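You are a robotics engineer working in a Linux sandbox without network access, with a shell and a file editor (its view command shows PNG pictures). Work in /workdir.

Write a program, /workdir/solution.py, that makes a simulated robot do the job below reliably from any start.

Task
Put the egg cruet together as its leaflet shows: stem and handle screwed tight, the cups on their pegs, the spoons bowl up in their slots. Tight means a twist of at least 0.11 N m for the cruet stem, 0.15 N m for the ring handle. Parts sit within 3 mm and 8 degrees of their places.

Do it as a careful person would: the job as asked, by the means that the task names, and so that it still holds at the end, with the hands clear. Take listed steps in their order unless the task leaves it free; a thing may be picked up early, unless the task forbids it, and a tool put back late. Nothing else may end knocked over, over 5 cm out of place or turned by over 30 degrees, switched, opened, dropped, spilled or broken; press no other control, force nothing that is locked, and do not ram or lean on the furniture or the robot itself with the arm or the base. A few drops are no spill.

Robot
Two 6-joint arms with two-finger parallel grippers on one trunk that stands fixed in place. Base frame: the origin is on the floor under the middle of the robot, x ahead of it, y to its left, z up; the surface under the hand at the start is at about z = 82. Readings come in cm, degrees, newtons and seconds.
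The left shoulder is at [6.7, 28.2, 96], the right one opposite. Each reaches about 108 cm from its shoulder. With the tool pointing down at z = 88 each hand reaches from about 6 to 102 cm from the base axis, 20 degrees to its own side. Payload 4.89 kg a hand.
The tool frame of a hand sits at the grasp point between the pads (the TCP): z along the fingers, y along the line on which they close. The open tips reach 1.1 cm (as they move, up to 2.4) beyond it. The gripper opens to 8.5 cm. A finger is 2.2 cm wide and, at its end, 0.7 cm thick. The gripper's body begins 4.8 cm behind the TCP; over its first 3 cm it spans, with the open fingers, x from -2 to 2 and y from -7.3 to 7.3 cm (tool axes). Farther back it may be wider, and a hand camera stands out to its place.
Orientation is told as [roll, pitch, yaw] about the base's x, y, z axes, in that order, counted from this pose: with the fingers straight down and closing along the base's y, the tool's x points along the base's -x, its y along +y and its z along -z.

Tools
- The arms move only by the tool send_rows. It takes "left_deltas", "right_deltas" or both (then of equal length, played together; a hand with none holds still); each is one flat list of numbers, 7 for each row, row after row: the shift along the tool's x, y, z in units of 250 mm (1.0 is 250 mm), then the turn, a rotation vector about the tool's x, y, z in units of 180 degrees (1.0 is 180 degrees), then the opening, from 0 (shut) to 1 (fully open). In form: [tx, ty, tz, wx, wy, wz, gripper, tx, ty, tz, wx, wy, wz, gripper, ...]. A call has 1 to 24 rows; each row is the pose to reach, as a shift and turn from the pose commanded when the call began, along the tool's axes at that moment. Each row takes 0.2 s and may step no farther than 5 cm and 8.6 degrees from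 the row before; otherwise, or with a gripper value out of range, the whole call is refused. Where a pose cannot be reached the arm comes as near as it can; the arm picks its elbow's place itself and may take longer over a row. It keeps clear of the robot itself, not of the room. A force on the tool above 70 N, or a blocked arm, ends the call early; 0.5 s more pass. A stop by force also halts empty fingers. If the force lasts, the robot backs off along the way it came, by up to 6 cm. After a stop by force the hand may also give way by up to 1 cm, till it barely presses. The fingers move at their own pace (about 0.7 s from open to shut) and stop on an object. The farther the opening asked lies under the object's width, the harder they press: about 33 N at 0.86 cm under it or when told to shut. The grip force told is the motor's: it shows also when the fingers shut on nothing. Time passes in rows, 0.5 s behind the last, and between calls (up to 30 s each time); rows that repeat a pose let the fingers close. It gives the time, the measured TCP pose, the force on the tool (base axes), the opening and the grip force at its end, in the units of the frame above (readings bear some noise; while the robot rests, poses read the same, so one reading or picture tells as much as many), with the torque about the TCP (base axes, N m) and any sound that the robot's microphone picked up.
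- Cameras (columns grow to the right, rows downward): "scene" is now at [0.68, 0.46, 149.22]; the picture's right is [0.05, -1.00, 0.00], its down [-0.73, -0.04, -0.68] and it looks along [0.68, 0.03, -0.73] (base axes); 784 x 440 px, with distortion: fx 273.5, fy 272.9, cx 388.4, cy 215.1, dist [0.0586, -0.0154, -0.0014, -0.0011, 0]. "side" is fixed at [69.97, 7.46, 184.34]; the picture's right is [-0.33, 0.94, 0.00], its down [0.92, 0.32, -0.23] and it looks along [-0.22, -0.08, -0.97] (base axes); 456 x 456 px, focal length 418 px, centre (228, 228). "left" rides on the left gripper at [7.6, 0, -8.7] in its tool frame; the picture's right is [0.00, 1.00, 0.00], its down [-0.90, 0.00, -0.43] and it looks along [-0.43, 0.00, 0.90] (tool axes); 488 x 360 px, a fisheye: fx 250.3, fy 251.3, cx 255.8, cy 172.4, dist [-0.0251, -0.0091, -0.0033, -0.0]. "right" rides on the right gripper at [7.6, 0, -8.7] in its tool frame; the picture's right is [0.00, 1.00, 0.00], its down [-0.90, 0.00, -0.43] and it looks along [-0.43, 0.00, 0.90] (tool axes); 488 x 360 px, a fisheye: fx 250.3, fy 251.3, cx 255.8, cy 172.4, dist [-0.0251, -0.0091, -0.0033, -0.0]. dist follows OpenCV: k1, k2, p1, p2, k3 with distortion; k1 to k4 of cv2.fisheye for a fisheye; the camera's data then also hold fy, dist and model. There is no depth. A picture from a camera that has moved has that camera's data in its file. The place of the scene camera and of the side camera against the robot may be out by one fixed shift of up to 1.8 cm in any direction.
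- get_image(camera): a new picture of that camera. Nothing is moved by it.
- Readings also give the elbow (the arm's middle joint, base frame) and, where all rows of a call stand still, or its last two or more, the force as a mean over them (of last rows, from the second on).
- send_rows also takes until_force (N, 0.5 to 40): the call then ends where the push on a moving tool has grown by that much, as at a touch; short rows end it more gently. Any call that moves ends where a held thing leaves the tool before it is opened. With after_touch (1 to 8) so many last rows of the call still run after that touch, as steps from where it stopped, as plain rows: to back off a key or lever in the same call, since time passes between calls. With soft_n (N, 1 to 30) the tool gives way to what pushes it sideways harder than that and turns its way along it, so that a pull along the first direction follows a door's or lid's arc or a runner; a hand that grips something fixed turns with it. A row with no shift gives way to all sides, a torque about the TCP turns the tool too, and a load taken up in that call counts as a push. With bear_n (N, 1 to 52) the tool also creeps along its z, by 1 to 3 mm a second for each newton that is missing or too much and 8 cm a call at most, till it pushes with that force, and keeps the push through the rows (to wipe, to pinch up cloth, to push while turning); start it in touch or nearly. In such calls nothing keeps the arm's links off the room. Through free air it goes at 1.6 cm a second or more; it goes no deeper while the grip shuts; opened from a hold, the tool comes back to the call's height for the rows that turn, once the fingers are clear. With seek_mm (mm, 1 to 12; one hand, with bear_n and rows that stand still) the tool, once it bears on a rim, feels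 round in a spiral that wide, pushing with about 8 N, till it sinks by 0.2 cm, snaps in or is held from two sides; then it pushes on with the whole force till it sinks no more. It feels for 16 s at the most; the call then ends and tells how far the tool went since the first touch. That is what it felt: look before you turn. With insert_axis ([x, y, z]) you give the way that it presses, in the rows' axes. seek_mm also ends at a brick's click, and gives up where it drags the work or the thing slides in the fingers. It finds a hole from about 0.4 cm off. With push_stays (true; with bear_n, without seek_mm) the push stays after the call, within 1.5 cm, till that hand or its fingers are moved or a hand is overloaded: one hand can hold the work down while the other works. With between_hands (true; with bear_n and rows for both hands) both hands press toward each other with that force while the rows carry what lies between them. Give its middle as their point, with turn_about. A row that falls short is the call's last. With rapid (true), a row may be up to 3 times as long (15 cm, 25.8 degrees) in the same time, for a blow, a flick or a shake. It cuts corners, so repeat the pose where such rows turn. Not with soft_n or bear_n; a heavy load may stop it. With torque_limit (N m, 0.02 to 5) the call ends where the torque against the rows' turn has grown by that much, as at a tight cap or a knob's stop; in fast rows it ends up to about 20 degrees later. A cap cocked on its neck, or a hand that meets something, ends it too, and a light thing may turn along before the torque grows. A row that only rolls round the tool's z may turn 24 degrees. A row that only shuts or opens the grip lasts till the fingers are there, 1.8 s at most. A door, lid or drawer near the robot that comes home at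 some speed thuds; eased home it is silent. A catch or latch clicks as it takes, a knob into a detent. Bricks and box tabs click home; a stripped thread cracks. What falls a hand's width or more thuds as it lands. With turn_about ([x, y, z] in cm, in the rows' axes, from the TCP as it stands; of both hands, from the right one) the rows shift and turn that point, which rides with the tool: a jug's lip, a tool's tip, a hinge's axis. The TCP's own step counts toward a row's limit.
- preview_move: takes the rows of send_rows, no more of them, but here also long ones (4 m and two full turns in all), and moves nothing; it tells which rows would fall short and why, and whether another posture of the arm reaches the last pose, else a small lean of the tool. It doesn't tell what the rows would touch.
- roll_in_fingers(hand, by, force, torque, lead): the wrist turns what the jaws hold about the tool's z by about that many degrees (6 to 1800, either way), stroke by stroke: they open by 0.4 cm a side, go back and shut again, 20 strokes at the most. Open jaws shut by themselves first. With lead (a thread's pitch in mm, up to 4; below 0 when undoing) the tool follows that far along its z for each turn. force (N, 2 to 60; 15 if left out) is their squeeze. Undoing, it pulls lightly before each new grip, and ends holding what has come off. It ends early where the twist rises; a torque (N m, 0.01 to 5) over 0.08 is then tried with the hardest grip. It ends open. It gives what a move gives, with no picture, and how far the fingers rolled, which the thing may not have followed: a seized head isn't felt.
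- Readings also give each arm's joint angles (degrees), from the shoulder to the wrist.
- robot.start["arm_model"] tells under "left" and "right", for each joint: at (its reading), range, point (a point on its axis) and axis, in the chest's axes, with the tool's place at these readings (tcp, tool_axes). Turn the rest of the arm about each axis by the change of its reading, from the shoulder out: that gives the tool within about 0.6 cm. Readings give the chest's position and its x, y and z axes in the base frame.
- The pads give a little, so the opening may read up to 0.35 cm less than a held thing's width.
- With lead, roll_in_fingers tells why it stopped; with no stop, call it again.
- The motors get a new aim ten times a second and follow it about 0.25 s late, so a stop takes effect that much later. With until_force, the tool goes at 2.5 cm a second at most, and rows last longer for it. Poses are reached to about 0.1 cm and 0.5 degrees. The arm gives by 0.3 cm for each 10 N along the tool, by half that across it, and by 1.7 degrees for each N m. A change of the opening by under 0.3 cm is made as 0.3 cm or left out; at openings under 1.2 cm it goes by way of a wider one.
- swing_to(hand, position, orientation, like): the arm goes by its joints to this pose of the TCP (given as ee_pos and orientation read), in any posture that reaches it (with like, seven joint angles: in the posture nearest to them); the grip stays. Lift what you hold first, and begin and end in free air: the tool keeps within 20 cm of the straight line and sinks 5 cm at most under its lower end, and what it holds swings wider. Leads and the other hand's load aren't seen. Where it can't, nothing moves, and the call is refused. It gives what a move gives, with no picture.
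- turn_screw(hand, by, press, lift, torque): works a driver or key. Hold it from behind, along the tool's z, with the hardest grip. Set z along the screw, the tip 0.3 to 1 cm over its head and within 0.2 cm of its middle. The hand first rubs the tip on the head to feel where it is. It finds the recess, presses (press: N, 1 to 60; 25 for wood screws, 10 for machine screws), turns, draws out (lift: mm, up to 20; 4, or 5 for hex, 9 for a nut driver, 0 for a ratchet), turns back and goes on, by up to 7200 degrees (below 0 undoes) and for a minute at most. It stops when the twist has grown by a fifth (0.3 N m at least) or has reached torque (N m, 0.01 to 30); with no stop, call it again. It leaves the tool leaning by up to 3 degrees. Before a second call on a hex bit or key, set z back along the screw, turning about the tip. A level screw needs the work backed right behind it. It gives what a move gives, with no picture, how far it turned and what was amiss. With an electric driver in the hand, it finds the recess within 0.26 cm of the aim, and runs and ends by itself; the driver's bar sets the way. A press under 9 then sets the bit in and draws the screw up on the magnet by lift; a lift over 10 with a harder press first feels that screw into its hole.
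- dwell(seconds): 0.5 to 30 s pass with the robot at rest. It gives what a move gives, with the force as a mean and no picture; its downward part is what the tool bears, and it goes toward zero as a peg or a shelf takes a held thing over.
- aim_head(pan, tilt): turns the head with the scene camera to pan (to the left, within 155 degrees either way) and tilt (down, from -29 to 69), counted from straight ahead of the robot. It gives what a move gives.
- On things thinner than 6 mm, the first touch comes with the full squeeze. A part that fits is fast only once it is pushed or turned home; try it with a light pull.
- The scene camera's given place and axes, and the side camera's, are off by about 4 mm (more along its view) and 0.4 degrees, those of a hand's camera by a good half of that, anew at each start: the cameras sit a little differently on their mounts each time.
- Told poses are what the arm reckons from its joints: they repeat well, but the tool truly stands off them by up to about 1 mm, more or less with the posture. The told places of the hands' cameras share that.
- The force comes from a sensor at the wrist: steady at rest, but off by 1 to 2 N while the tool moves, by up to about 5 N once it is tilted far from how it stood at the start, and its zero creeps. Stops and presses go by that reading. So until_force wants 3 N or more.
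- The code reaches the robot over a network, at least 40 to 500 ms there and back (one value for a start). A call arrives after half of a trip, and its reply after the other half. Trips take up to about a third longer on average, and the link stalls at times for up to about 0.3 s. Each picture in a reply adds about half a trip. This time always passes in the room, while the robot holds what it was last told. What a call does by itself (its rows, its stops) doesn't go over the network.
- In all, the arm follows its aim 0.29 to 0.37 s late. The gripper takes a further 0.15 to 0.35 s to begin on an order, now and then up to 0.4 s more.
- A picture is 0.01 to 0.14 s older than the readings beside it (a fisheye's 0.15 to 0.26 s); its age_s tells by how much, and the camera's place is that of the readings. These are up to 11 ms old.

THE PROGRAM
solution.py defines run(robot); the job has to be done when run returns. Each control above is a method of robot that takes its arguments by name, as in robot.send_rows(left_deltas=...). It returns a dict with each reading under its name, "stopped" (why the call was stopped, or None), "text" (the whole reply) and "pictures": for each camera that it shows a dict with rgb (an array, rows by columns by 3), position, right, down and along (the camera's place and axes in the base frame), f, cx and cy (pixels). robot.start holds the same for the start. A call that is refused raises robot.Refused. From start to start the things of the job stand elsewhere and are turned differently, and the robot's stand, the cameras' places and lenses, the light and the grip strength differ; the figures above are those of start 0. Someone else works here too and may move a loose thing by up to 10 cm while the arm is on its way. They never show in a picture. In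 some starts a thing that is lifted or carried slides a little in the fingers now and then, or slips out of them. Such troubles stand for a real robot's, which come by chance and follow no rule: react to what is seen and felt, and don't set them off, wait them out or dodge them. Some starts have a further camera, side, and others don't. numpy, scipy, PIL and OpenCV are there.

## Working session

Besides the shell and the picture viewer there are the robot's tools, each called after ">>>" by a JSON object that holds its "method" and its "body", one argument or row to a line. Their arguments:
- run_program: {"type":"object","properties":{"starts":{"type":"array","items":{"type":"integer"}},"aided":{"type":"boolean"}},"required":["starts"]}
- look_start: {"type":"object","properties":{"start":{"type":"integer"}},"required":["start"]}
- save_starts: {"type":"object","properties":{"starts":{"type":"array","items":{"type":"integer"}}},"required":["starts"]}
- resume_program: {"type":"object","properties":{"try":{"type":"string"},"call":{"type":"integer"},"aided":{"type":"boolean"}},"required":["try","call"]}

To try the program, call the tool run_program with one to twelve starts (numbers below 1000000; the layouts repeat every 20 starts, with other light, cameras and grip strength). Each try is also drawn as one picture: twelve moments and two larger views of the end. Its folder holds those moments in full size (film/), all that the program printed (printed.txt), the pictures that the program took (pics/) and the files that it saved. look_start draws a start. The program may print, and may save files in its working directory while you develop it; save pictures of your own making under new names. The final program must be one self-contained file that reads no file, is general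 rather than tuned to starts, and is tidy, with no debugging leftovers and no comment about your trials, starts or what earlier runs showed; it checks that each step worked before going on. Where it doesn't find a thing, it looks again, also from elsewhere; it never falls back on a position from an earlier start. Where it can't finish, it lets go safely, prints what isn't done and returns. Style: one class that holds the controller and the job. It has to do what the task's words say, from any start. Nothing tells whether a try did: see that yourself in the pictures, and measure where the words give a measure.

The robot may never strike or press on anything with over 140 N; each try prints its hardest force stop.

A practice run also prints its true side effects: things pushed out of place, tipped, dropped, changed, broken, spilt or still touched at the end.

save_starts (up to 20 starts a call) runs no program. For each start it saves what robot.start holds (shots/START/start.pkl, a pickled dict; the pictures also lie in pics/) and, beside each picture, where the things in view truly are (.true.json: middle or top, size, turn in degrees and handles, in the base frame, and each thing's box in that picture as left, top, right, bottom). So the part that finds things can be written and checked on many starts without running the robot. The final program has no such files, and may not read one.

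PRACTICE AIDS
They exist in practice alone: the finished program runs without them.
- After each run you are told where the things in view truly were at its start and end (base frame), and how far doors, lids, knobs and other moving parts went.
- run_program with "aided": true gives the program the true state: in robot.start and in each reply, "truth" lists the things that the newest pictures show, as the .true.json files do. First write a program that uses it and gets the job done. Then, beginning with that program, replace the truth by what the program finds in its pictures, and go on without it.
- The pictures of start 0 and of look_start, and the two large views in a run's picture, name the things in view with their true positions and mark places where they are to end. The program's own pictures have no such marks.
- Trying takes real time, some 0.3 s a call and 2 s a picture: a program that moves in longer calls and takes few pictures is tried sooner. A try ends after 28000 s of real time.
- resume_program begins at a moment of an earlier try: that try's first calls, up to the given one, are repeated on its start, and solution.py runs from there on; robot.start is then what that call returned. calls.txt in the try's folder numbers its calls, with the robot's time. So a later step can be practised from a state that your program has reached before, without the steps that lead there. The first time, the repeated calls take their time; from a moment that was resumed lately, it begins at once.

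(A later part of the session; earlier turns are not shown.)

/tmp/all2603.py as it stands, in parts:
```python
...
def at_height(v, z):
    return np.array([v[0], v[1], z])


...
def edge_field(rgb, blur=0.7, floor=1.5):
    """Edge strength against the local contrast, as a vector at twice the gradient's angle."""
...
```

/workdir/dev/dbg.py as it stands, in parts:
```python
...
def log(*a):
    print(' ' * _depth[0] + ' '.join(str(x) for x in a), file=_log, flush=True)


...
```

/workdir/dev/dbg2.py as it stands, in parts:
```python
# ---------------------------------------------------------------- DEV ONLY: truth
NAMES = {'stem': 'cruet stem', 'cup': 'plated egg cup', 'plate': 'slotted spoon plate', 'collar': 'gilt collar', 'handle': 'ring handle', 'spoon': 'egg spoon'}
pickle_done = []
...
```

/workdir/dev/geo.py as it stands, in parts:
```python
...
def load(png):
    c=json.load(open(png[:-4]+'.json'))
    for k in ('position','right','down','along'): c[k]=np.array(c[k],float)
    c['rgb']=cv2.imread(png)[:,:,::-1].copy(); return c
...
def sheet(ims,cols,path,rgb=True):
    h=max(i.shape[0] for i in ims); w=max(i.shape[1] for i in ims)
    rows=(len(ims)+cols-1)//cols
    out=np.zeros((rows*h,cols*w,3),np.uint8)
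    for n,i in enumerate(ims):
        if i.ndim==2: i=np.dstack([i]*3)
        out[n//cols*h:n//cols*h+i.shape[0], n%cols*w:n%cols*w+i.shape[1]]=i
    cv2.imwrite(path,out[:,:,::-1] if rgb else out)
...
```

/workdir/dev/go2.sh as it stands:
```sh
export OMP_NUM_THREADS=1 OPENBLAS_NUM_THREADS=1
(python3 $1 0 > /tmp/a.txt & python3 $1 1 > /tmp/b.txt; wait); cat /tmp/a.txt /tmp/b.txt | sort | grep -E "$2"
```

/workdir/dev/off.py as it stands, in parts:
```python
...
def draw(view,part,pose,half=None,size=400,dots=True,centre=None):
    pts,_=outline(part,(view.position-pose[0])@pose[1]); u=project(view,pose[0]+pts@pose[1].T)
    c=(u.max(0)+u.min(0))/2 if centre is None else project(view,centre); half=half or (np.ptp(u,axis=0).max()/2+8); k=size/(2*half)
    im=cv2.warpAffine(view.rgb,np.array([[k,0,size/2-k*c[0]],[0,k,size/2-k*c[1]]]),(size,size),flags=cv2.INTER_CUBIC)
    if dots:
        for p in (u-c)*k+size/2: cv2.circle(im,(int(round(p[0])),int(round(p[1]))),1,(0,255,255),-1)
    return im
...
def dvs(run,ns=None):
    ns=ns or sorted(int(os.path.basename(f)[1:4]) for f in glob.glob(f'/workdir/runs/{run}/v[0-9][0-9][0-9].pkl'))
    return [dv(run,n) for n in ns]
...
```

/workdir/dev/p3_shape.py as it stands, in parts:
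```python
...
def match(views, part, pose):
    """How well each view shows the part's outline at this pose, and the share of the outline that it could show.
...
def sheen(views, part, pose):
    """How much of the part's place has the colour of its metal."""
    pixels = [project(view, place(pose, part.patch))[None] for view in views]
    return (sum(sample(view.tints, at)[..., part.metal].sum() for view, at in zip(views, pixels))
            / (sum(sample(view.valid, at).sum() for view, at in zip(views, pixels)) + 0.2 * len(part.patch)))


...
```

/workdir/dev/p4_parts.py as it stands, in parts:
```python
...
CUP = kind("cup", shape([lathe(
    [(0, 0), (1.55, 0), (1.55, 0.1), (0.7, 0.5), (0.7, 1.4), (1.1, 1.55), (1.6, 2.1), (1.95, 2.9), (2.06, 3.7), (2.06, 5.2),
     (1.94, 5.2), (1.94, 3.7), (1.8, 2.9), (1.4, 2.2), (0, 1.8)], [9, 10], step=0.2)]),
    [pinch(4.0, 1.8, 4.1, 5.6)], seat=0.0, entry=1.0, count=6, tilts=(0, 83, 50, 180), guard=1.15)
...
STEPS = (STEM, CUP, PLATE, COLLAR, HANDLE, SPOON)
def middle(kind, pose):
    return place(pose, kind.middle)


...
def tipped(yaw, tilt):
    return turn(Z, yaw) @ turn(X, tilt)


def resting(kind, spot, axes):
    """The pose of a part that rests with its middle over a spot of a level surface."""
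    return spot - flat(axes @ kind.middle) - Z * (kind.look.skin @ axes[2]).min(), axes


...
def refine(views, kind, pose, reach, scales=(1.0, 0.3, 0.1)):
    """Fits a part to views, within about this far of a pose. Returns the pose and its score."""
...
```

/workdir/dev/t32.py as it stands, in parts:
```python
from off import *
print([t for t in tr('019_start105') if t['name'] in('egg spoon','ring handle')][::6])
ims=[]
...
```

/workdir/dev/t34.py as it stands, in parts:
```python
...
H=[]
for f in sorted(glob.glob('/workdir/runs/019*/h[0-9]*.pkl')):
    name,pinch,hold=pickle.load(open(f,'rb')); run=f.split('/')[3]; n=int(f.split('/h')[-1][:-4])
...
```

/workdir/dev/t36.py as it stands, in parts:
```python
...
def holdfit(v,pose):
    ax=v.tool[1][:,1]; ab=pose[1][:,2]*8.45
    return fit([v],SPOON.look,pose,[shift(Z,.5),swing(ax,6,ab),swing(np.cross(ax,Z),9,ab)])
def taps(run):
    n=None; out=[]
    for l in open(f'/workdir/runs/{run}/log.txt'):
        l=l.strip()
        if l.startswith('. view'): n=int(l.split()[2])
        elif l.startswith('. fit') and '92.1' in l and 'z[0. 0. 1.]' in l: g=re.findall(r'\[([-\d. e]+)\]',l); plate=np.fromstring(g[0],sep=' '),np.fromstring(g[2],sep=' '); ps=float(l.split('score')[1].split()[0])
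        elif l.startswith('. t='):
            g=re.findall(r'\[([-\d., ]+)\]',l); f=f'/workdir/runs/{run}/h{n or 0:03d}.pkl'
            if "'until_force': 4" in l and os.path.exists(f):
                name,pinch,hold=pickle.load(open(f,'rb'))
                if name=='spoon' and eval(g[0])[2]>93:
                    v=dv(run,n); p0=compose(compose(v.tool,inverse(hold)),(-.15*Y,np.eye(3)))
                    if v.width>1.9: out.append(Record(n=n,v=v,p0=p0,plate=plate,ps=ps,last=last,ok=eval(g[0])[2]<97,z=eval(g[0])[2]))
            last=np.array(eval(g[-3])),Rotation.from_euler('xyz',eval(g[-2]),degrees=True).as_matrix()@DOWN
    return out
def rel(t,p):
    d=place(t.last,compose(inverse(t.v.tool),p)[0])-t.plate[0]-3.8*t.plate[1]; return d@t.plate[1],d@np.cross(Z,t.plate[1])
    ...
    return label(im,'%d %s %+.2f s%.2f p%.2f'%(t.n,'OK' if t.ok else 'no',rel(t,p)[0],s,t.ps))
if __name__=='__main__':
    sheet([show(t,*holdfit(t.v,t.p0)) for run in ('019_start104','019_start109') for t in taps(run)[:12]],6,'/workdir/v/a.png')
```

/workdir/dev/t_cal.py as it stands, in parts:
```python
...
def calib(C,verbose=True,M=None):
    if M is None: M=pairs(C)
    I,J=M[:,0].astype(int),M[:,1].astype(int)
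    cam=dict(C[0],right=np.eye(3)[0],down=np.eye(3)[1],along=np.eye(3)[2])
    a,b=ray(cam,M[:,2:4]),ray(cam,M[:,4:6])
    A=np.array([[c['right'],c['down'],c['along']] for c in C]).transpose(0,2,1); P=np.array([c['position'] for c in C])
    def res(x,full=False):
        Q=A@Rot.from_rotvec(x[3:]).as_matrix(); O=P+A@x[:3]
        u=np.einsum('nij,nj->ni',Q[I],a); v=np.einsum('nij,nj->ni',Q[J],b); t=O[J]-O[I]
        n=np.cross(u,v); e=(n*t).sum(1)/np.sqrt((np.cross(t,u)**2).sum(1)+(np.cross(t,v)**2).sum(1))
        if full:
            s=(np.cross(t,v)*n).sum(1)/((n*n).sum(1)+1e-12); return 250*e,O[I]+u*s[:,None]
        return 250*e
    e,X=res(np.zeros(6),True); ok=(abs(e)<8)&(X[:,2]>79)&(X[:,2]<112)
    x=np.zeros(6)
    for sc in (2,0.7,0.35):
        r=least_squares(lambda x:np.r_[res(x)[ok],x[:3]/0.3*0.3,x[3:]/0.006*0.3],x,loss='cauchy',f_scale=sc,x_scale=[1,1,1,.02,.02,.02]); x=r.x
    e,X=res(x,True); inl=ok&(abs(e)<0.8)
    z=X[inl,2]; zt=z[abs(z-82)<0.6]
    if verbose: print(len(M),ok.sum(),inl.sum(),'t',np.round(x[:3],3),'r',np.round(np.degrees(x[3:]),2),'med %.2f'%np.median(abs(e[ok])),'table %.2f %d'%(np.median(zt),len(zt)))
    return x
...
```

View /workdir/v/a.png

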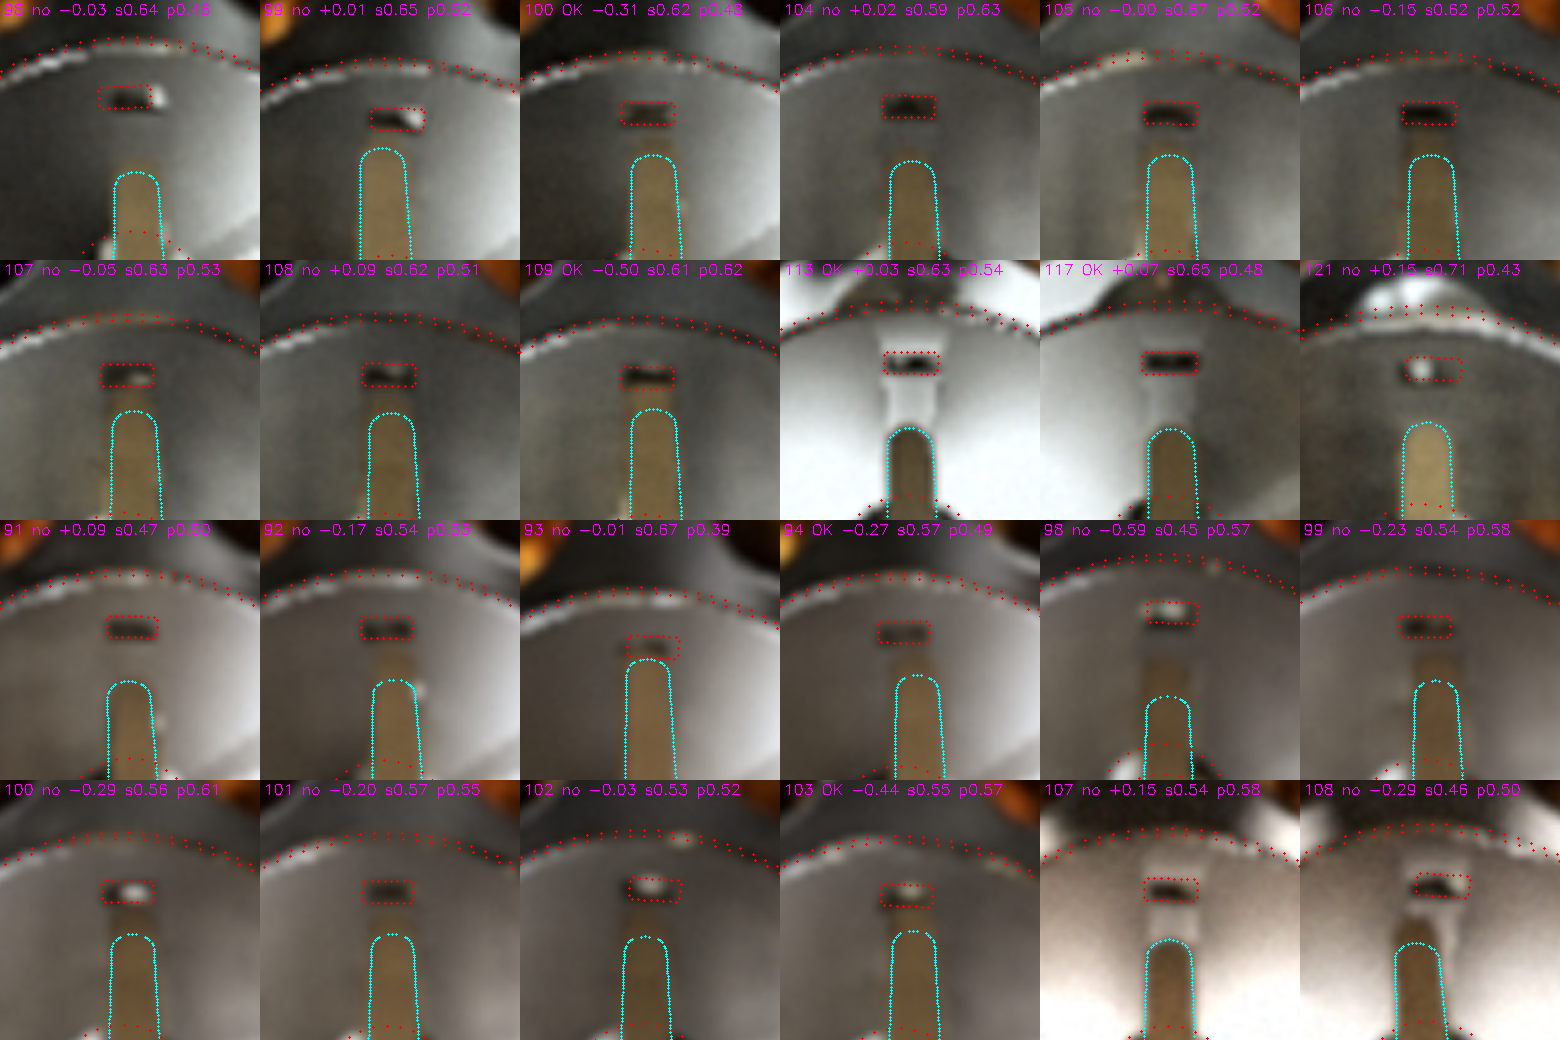

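```bash
cd /workdir/dev; cat > t37.py <<'E'
from t36 import *
T=[t for r in sorted(glob.glob('/workdir/runs/019*')) for t in taps(os.path.basename(r)) if setattr(t,'run',r[-3:]) is None and t.v.t<1130 and not (t.run=='111' and t.v.t>900)]
OK=[t for t in T if t.ok]; print(len(T),len(OK))
def vivid(rgb,k):
    im=rgb.astype(np.float32); g=im.mean(2,keepdims=True); return g+k*(im-g)
def logv(rgb,k):
    im=100*np.log(rgb.astype(np.float32)+20); g=im.mean(2,keepdims=True); return g+k*(im-g)
if __name__=='__main__':
  for name,f in (('plain',lambda r:edge_field(r)),('v3',lambda r:edge_field(vivid(r,3))),('v6',lambda r:edge_field(vivid(r,6))),('v3b1',lambda r:edge_field(vivid(r,3),1.0)),('l3',lambda r:edge_field(logv(r,3))),('l5',lambda r:edge_field(logv(r,5),.9)),('l3f.7',lambda r:edge_field(logv(r,3),.9,.7)),('l5f3',lambda r:edge_field(logv(r,5),.9,3))):
    d=[];sw=[]
    for t in OK:
        t.v.field=f(t.v.rgb)*t.v.valid[...,None]; p,s=holdfit(t.v,t.p0); d.append(rel(t,p)[0]); sw.append(np.degrees(p[1][:,2]@t.p0[1][:,1]))
    d=np.array(d); print(name,'med %.2f'%np.median(d),'mad %.3f'%np.median(abs(d-np.median(d))),np.sort(d)[[0,1,2,3,4,5,-4,-3,-2,-1]],'swivel',np.percentile(sw,[5,25,50,75,95]))
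E
python3 t37.py
```

```text
104 53
plain med 0.02 mad 0.038 [-0.5  -0.44 -0.31 -0.27 -0.15 -0.14  0.11  0.15  0.22  0.28] swivel [-1.38 -0.76 -0.4  -0.02  0.89]
v3 med 0.02 mad 0.044 [-0.5  -0.18 -0.15 -0.14 -0.14 -0.1   0.11  0.12  0.12  0.12] swivel [-1.49 -0.64 -0.37 -0.09  0.48]
v6 med 0.01 mad 0.050 [-0.49 -0.25 -0.17 -0.15 -0.13 -0.11  0.09  0.11  0.11  0.12] swivel [-1.5  -0.66 -0.3  -0.11  0.52]
v3b1 med 0.01 mad 0.044 [-0.55 -0.19 -0.18 -0.16 -0.15 -0.13  0.1   0.11  0.11  0.12] swivel [-1.47 -0.63 -0.32  0.09  0.5 ]
l3 med -0.03 mad 0.054 [-0.63 -0.61 -0.6  -0.44 -0.27 -0.26  0.12  0.13  0.14  0.66] swivel [-1.53 -0.36 -0.13  0.17  1.86]
l5 med -0.05 mad 0.080 [-0.73 -0.7  -0.63 -0.61 -0.48 -0.47  0.14  0.16  0.27  0.9 ] swivel [-1.63 -0.36 -0.06  0.29  2.96]
l3f.7 med -0.03 mad 0.058 [-0.7  -0.7  -0.64 -0.57 -0.3  -0.27  0.13  0.13  0.28  0.72] swivel [-1.54 -0.47 -0.14  0.18  2.03]
l5f3 med -0.05 mad 0.083 [-0.72 -0.71 -0.64 -0.63 -0.63 -0.47  0.14  0.16  0.27  0.91] swivel [-1.63 -0.36  0.    0.31  3.3 ]
```

```bash
cd /workdir/dev; cat > t38.py <<'E'
from off import *
import re
NAMES = {'cup': 'plated egg cup', 'handle': 'ring handle', 'spoon': 'egg spoon'}; KK={k.name:k for k in STEPS}
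def cases():
    out=[]
    for r in sorted(glob.glob('/workdir/runs/019*')):
        run=os.path.basename(r); V=[]; ex=None; seen=[]
        for l in open(r+'/log.txt'):
            d=len(l)-len(l.lstrip()); l=l.strip()
            if l.startswith('> '): ex=l.split()[3] if l.startswith('> examine') else None; V=[]
            elif l.startswith('. view'): V.append(int(l.split()[2]))
            elif ex in NAMES and len(V)>=3 and (l.startswith('. next') or l.startswith('. found')):
                g=[np.fromstring(x,sep=' ') for x in re.findall(r'\[([-\d. e]+)\]',l)]
                if g[1][2]<.9 and not any(k==ex and np.linalg.norm(p-g[0])<.7 for k,p in seen):
                    seen.append((ex,g[0])); out.append((run,V[-3:],ex,(g[0],Rotation.from_matrix(np.c_[g[2],np.cross(g[1],g[2]),g[1]]).as_matrix())))
    return out
def vivid(rgb,k):
    im=rgb.astype(np.float32); g=im.mean(2,keepdims=True); return g+k*(im-g)
if __name__=='__main__':
    C=cases(); res=[]
    for run,ns,name,pose in C[int(sys.argv[1])::2]:
        V=dvs(run,ns); K=KK[name]; off=min([np.linalg.norm(middle(K,pose)-t['centre']) for v in V for t in v.truth if t['name']==NAMES[name]],default=9)
        row=[]
        for k in (1,2,3.5):
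            for v in V: v.field=edge_field(vivid(v.rgb,k))*v.valid[...,None]
            p,s=refine(V,K,pose,.3); row.append(s)
            if k==1: p1=p; sh=sheen(V,K.look,p); m=match(V,K.look,p)[0]
        res.append((run,ns,name,p1,off,row,sh,m))
    pickle.dump(res,open(f'/tmp/c{sys.argv[1]}.pkl','wb'))
E
time bash go2.sh t38.py .; python3 - <<'E'
from off import *
R=sum([pickle.load(open(f'/tmp/c{i}.pkl','rb')) for i in (0,1)],[]); pickle.dump(R,open('cands.pkl','wb'))
for name in ('handle','spoon','cup'):
    T=sorted([r for r in R if r[2]==name and r[4]<.9],key=lambda r:r[5][0]); F=sorted([r for r in R if r[2]==name and r[4]>=2],key=lambda r:-r[5][0]-.5*min(.4,r[6]))
    print(name,len(T),len(F))
    for tag,G in (('T',T[:7]),('F',F[:7])):
        for r in G: print(' ',tag,r[0][-3:],r[1][0],'off %.1f'%r[4],np.array(r[5]),'sheen %.2f'%r[6],r[7],r[3][0])
E
```

```text
handle 14 35
  T 108 15 off 0.1 [0.47 0.5  0.53] sheen 0.25 [0.46 0.46 0.5 ] [52.14 22.78 83.82]
  T 105 15 off 0.1 [0.5  0.52 0.54] sheen 0.39 [0.51 0.49 0.51] [48.36 23.49 83.7 ]
  T 104 15 off 0.2 [0.52 0.53 0.54] sheen 0.30 [0.42 0.56 0.57] [67.5  29.17 84.16]
  T 103 14 off 0.1 [0.52 0.55 0.59] sheen 0.36 [0.42 0.55 0.59] [60.84  8.21 83.99]
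  T 100 86 off 0.1 [0.53 0.54 0.56] sheen 0.13 [0.5  0.55 0.55] [63.13 25.53 83.95]
  T 105 68 off 0.2 [0.53 0.55 0.57] sheen 0.38 [0.51 0.55 0.54] [47.32 22.   84.03]
  T 104 82 off 0.1 [0.57 0.6  0.64] sheen 0.37 [0.55 0.66 0.51] [61.25 25.8  84.08]
  F 100 120 off 7.7 [0.3 0.3 0.3] sheen 0.53 [0.19 0.37 0.35] [69.17 28.31 84.09]
  F 109 21 off 13.1 [0.37 0.36 0.35] sheen 0.26 [0.33 0.29 0.46] [70.21 25.01 84.52]
  F 100 123 off 13.2 [0.29 0.29 0.29] sheen 0.39 [0.29 0.31 0.27] [66.9  35.25 83.43]
  F 100 324 off 9.5 [0.29 0.29 0.29] sheen 0.37 [0.25 0.39 0.23] [70.61 20.95 83.43]
  F 104 82 off 2.3 [0.35 0.36 0.38] sheen 0.23 [0.45 0.32 0.29] [60.51 18.05 82.82]
  F 100 240 off 21.1 [0.29 0.29 0.28] sheen 0.34 [0.22 0.32 0.34] [56.74 43.2  83.56]
  F 100 99 off 8.8 [0.27 0.27 0.27] sheen 0.39 [0.25 0.31 0.25] [69.33 19.16 83.2 ]
spoon 9 100
  T 101 367 off 0.4 [0.18 0.19 0.2 ] sheen 0.44 [0.27 0.1  0.15] [ 61.3  -25.76  83.18]
  T 101 171 off 0.8 [0.21 0.22 0.23] sheen 0.67 [0.2  0.15 0.27] [ 50.8  -10.15  81.64]
  T 101 136 off 0.3 [0.22 0.23 0.22] sheen 0.73 [0.16 0.15 0.32] [47.93 -9.35 83.18]
  T 111 144 off 0.1 [0.53 0.58 0.66] sheen 0.52 [0.56 0.51 0.52] [40.11 -1.55 82.09]
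  T 101 177 off 0.2 [0.53 0.57 0.61] sheen 0.54 [0.59 0.63 0.38] [ 51.64 -13.38  82.29]
  T 111 193 off 0.5 [0.61 0.64 0.68] sheen 0.72 [0.45 0.64 0.73] [42.01 -6.22 81.65]
  T 101 212 off 0.2 [0.64 0.66 0.7 ] sheen 0.62 [0.67 0.61 0.64] [50.01 -1.79 82.3 ]
  F 101 185 off 7.0 [0.47 0.49 0.49] sheen 0.57 [0.53 0.42 0.47] [ 52.41 -22.92  81.78]
  F 101 212 off 7.1 [0.39 0.39 0.41] sheen 0.62 [0.37 0.38 0.42] [ 36.84 -12.55  81.99]
  F 101 222 off 7.1 [0.34 0.37 0.4 ] sheen 0.72 [0.36 0.33 0.35] [31.64 -0.41 81.78]
  F 101 239 off 6.9 [0.28 0.28 0.29] sheen 0.58 [0.27 0.29 0.28] [42.08 -1.33 82.07]
  F 111 229 off 4.1 [0.26 0.18 0.18] sheen 0.42 [0.16 0.28 0.33] [48.69 -4.75 81.51]
  F 111 144 off 6.7 [0.25 0.22 0.24] sheen 0.47 [0.26 0.22 0.27] [48.93 11.54 81.72]
  F 109 15 off 9.1 [0.25 0.26 0.27] sheen 0.61 [0.23 0.33 0.19] [56.57 16.94 81.41]
cup 10 5
  T 108 24 off 0.2 [0.35 0.35 0.37] sheen 0.23 [0.58 0.21 0.25] [ 63.5  -45.01  83.73]
  T 100 56 off 0.1 [0.45 0.49 0.53] sheen 0.26 [0.41 0.64 0.31] [ 59.89 -22.62  84.56]
  T 111 24 off 0.2 [0.55 0.58 0.61] sheen 0.30 [0.6  0.51 0.56] [ 70.78 -24.33  82.9 ]
  T 101 23 off 0.2 [0.61 0.62 0.63] sheen 0.26 [0.59 0.71 0.53] [ 59.84 -48.93  83.42]
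  T 102 21 off 0.2 [0.62 0.62 0.63] sheen 0.22 [0.77 0.75 0.34] [ 65.06 -47.14  83.38]
  T 109 30 off 0.2 [0.62 0.64 0.66] sheen 0.24 [0.65 0.73 0.47] [ 63.11 -31.06  83.49]
  T 111 21 off 0.1 [0.63 0.64 0.65] sheen 0.22 [0.6  0.79 0.5 ] [ 58.11 -24.77  83.54]
  F 103 26 off 2.4 [0.28 0.27 0.26] sheen 0.39 [0.27 0.25 0.31] [ 74.06 -43.36  84.53]
  F 103 63 off 2.5 [0.27 0.27 0.26] sheen 0.38 [0.26 0.25 0.29] [ 73.86 -42.02  84.33]
  F 111 24 off 2.4 [0.21 0.2  0.21] sheen 0.47 [0.15 0.31 0.16] [ 74.46 -19.66  84.39]
  F 111 21 off 2.5 [0.21 0.21 0.22] sheen 0.16 [0.19 0.16 0.26] [ 52.41 -20.88  83.33]
  F 108 27 off 2.3 [0.06 0.04 0.04] sheen 0.17 [0.   0.1  0.02] [ 64.19 -48.92  83.2 ]
real	0m33.621s
user	1m3.579s
sys	0m1.062s
```

```bash
cd /workdir; grep -h 'TRUE hold1' runs/019*/log.txt | grep -v spoon; dev/L 019_103 330 530 '^(> (carry|hunt|rake|examine)|\. (TRUE (lost|confirm)|found|next|like)|!! fetch)' 130; cd dev; python3 - <<'E'
from off import *
R=pickle.load(open('cands.pkl','rb')); r=[r for r in R if r[0][-3:]=='103' and r[1][0]==63][0]
V=dvs(r[0],r[1]); c=np.array([70.,-44.9,83.9])
p,s=refine(V,CUP,resting(CUP,at_height(c,82),tipped(-71,83)),.4); q,t=refine(V,CUP,resting(CUP,at_height(c,82),tipped(109,83)),.4); print(p,s,q,t)
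sheet([draw(v,CUP.look,r[3],half=70,centre=c,dots=False) for v in V]+[draw(v,CUP.look,p if s>t else q,half=70,centre=c) for v in V],3,'/workdir/v/a.png')
E
```

```text
    . TRUE hold1 stem true-model [-0.03  0.02 -0.  ] tilt 0/0 yaw -137.0/-37
    . TRUE hold1 handle true-model [ 0.14 -0.3   1.64] tilt 8/0 yaw -148.0/-150
> carry t=339 {hand=right part=cup@<[56. -64.84 81.91] x[1. 0 0.]>
. likeness 0.72 last 0.60
. TRUE confirm cup true-model [0.02 -0.03 0.] tilt 0/0 yaw 158.0/0
> carry t=365 {hand=right part=cup@<[55.7 -44.63 83.43] z[-0.98 0.15 0.14] x[-0.16 -0.99 0.]>
. likeness 0.81 last 0.84
. TRUE confirm cup true-model [0 0.03 0.01] tilt 82/82 yaw -76.0/-99
. likeness 0.72 last 0.72
. TRUE confirm cup true-model [0.11 -0.07 0.] tilt 0/0 yaw -62.0/-135
> carry t=394 {hand=right part=cup@<[43.81 -17.03 82.] x[-0.71 -0.71 0.]>
. likeness 0.77 last 0.84
. TRUE confirm cup true-model [0.01 0.01 0.] tilt 0/0 yaw -62.0/-135
> rake t=419 cup@<[74.06 -43.36 84.53] z[-0.71 -0.7 0.07] x[0.7 -0.71 -0.]>
. likeness 0.47 last 0.40
. TRUE confirm cup true-model [-2.22 0.4 -0.96] tilt 82/83 yaw -71.0/-55
> examine t=443 cup [[72.22 -40.8 84.86]]
. next cup 0.28 off 2.82 <[68.38 -46.45 83.02] x[1. 0 0.]>
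. next cup 0.50 off 0.96 <[66.94 -43.71 83.57] z[0.96 -0.17 0.21] x[0.17 0.99 0.]>
. next cup 0.50 off 0.96 <[66.94 -43.71 83.57] z[0.96 -0.17 0.21] x[0.17 0.99 0.]>
. next cup 0.50 off 0.96 <[66.94 -43.71 83.57] z[0.96 -0.17 0.21] x[0.17 0.99 0.]>
. found 0.50 off 0.96 cup@<[66.94 -43.71 83.57] z[0.96 -0.17 0.21] x[0.17 0.99 0.]>
. next cup 0.43 off 2.39 <[73.95 -42.27 84.42] z[-0.84 -0.52 0.17] x[0.53 -0.85 0.]>
> carry t=453 {hand=right part=cup@<[66.94 -43.71 83.57] z[0.96 -0.17 0.21] x[0.17 0.99 0.]>
. likeness 0.31 last 0.25
. TRUE confirm cup true-model [0.14 0.96 -0.08] tilt 82/80 yaw -70.0/81
. likeness 0.52 last 0.52
. TRUE confirm cup true-model [0.02 0.05 -0.05] tilt 82/85 yaw -67.0/90
> carry t=488 {hand=right part=cup@<[41.23 -17.03 83.59] z[0.99 0 0.12] x[0 1. 0.]>
. likeness 0.56 last 0.77
. TRUE confirm cup true-model [-0.02 0.07 0.] tilt 82/83 yaw -67.0/90
. likeness 0.49 last 0.49
. TRUE confirm cup true-model [-0.43 0.01 0.] tilt 0/0 yaw -16.0/90
> carry t=512 {hand=right part=cup@<[43.81 -17.03 82.] x[0 1. 0.]>
. likeness 0.80 last 0.84
. TRUE confirm cup true-model [0.1 0.01 0.] tilt 0/0 yaw -16.0/90
(array([ 72.05, -44.58,  83.72]), array([[ 0.18,  0.14, -0.98],
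       [-0.98,  0.02, -0.17],
       [-0.  ,  0.99,  0.14]])) 0.19239527446344276 (array([ 67.26, -44.71,  83.69]), array([[-0.11, -0.18,  0.98],
       [ 0.99, -0.02,  0.11],
       [ 0.  ,  0.98,  0.18]])) 0.269784577239306
```

View /workdir/v/a.png

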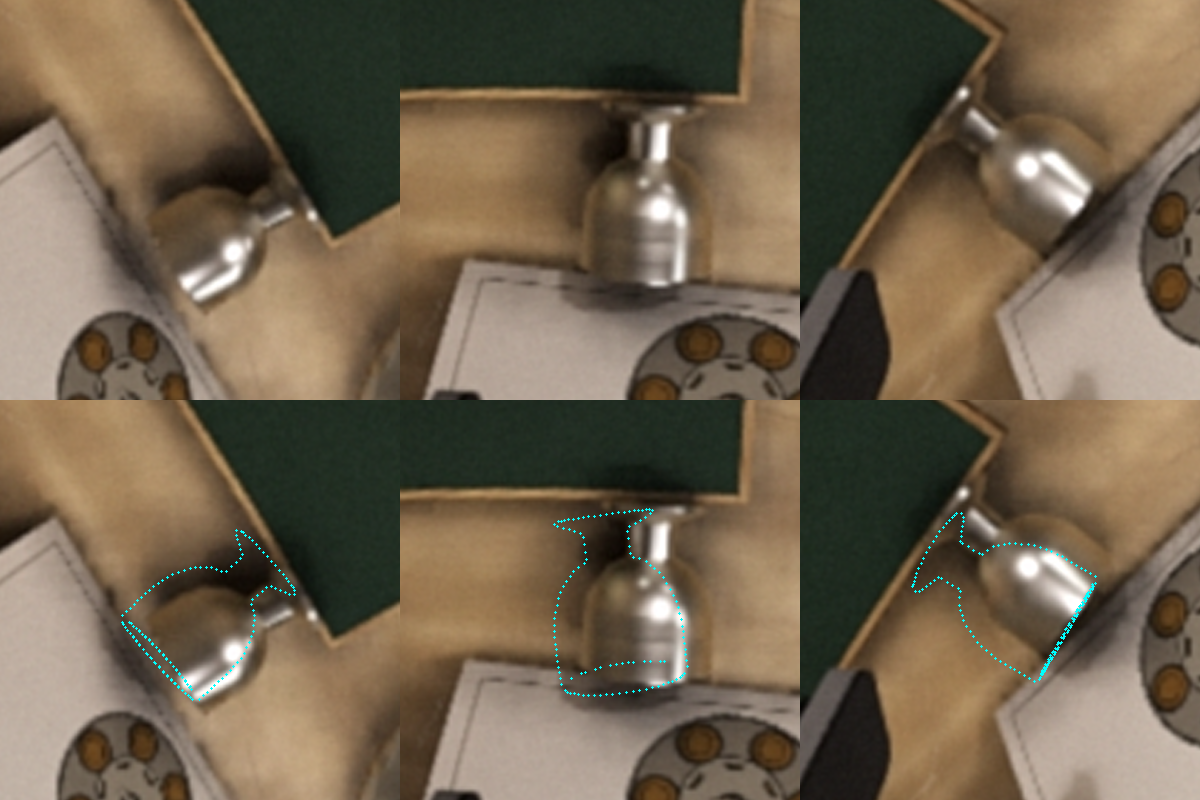

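```bash
cd /workdir; ls; ls dev; wc -l dev/p*.py
```

```text
dev
pics
runs
shots
solution.py
start0
v
L
LN.npy
all.sh
bak019
base.pkl
cands.pkl
close_true.pkl
dbg.py
dbg2.py
e1.py
e10.py
e11.py
e2.py
e3.py
e4.py
e5.py
e6.py
e7.py
e8.py
e9.py
fake.py
geo.py
geo0.py
go.sh
go14.sh
go2.sh
lib0.py
lying.pkl
mk.sh
off.py
old_p6.txt
p1_head.py
p2_geom.py
p3_shape.py
p4_parts.py
p5_arm.py
p6_job.py
ring0.py
stockonly.py
t1.py
t10.py
t11.py
t12.py
t13.py
t14.py
t15.py
t16.py
t17.py
t18.py
t19.py
t2.py
t20.py
t21.py
t22.py
t23.py
t24.py
t25.py
t26.py
t27.py
t28.py
t29.py
t3.py
t30.py
t31.py
t32.py
t33.py
t34.py
t35.py
t36.py
t37.py
t38.py
t4.py
t5.py
t6.py
t7.py
t8.py
t9.py
t_base.py
t_cal.py
t_gauge.py
t_grip.py
x_arm.py
x_exp.py
   36 dev/p1_head.py
  275 dev/p2_geom.py
  229 dev/p3_shape.py
  205 dev/p4_parts.py
  219 dev/p5_arm.py
  529 dev/p6_job.py
 1493 total
```

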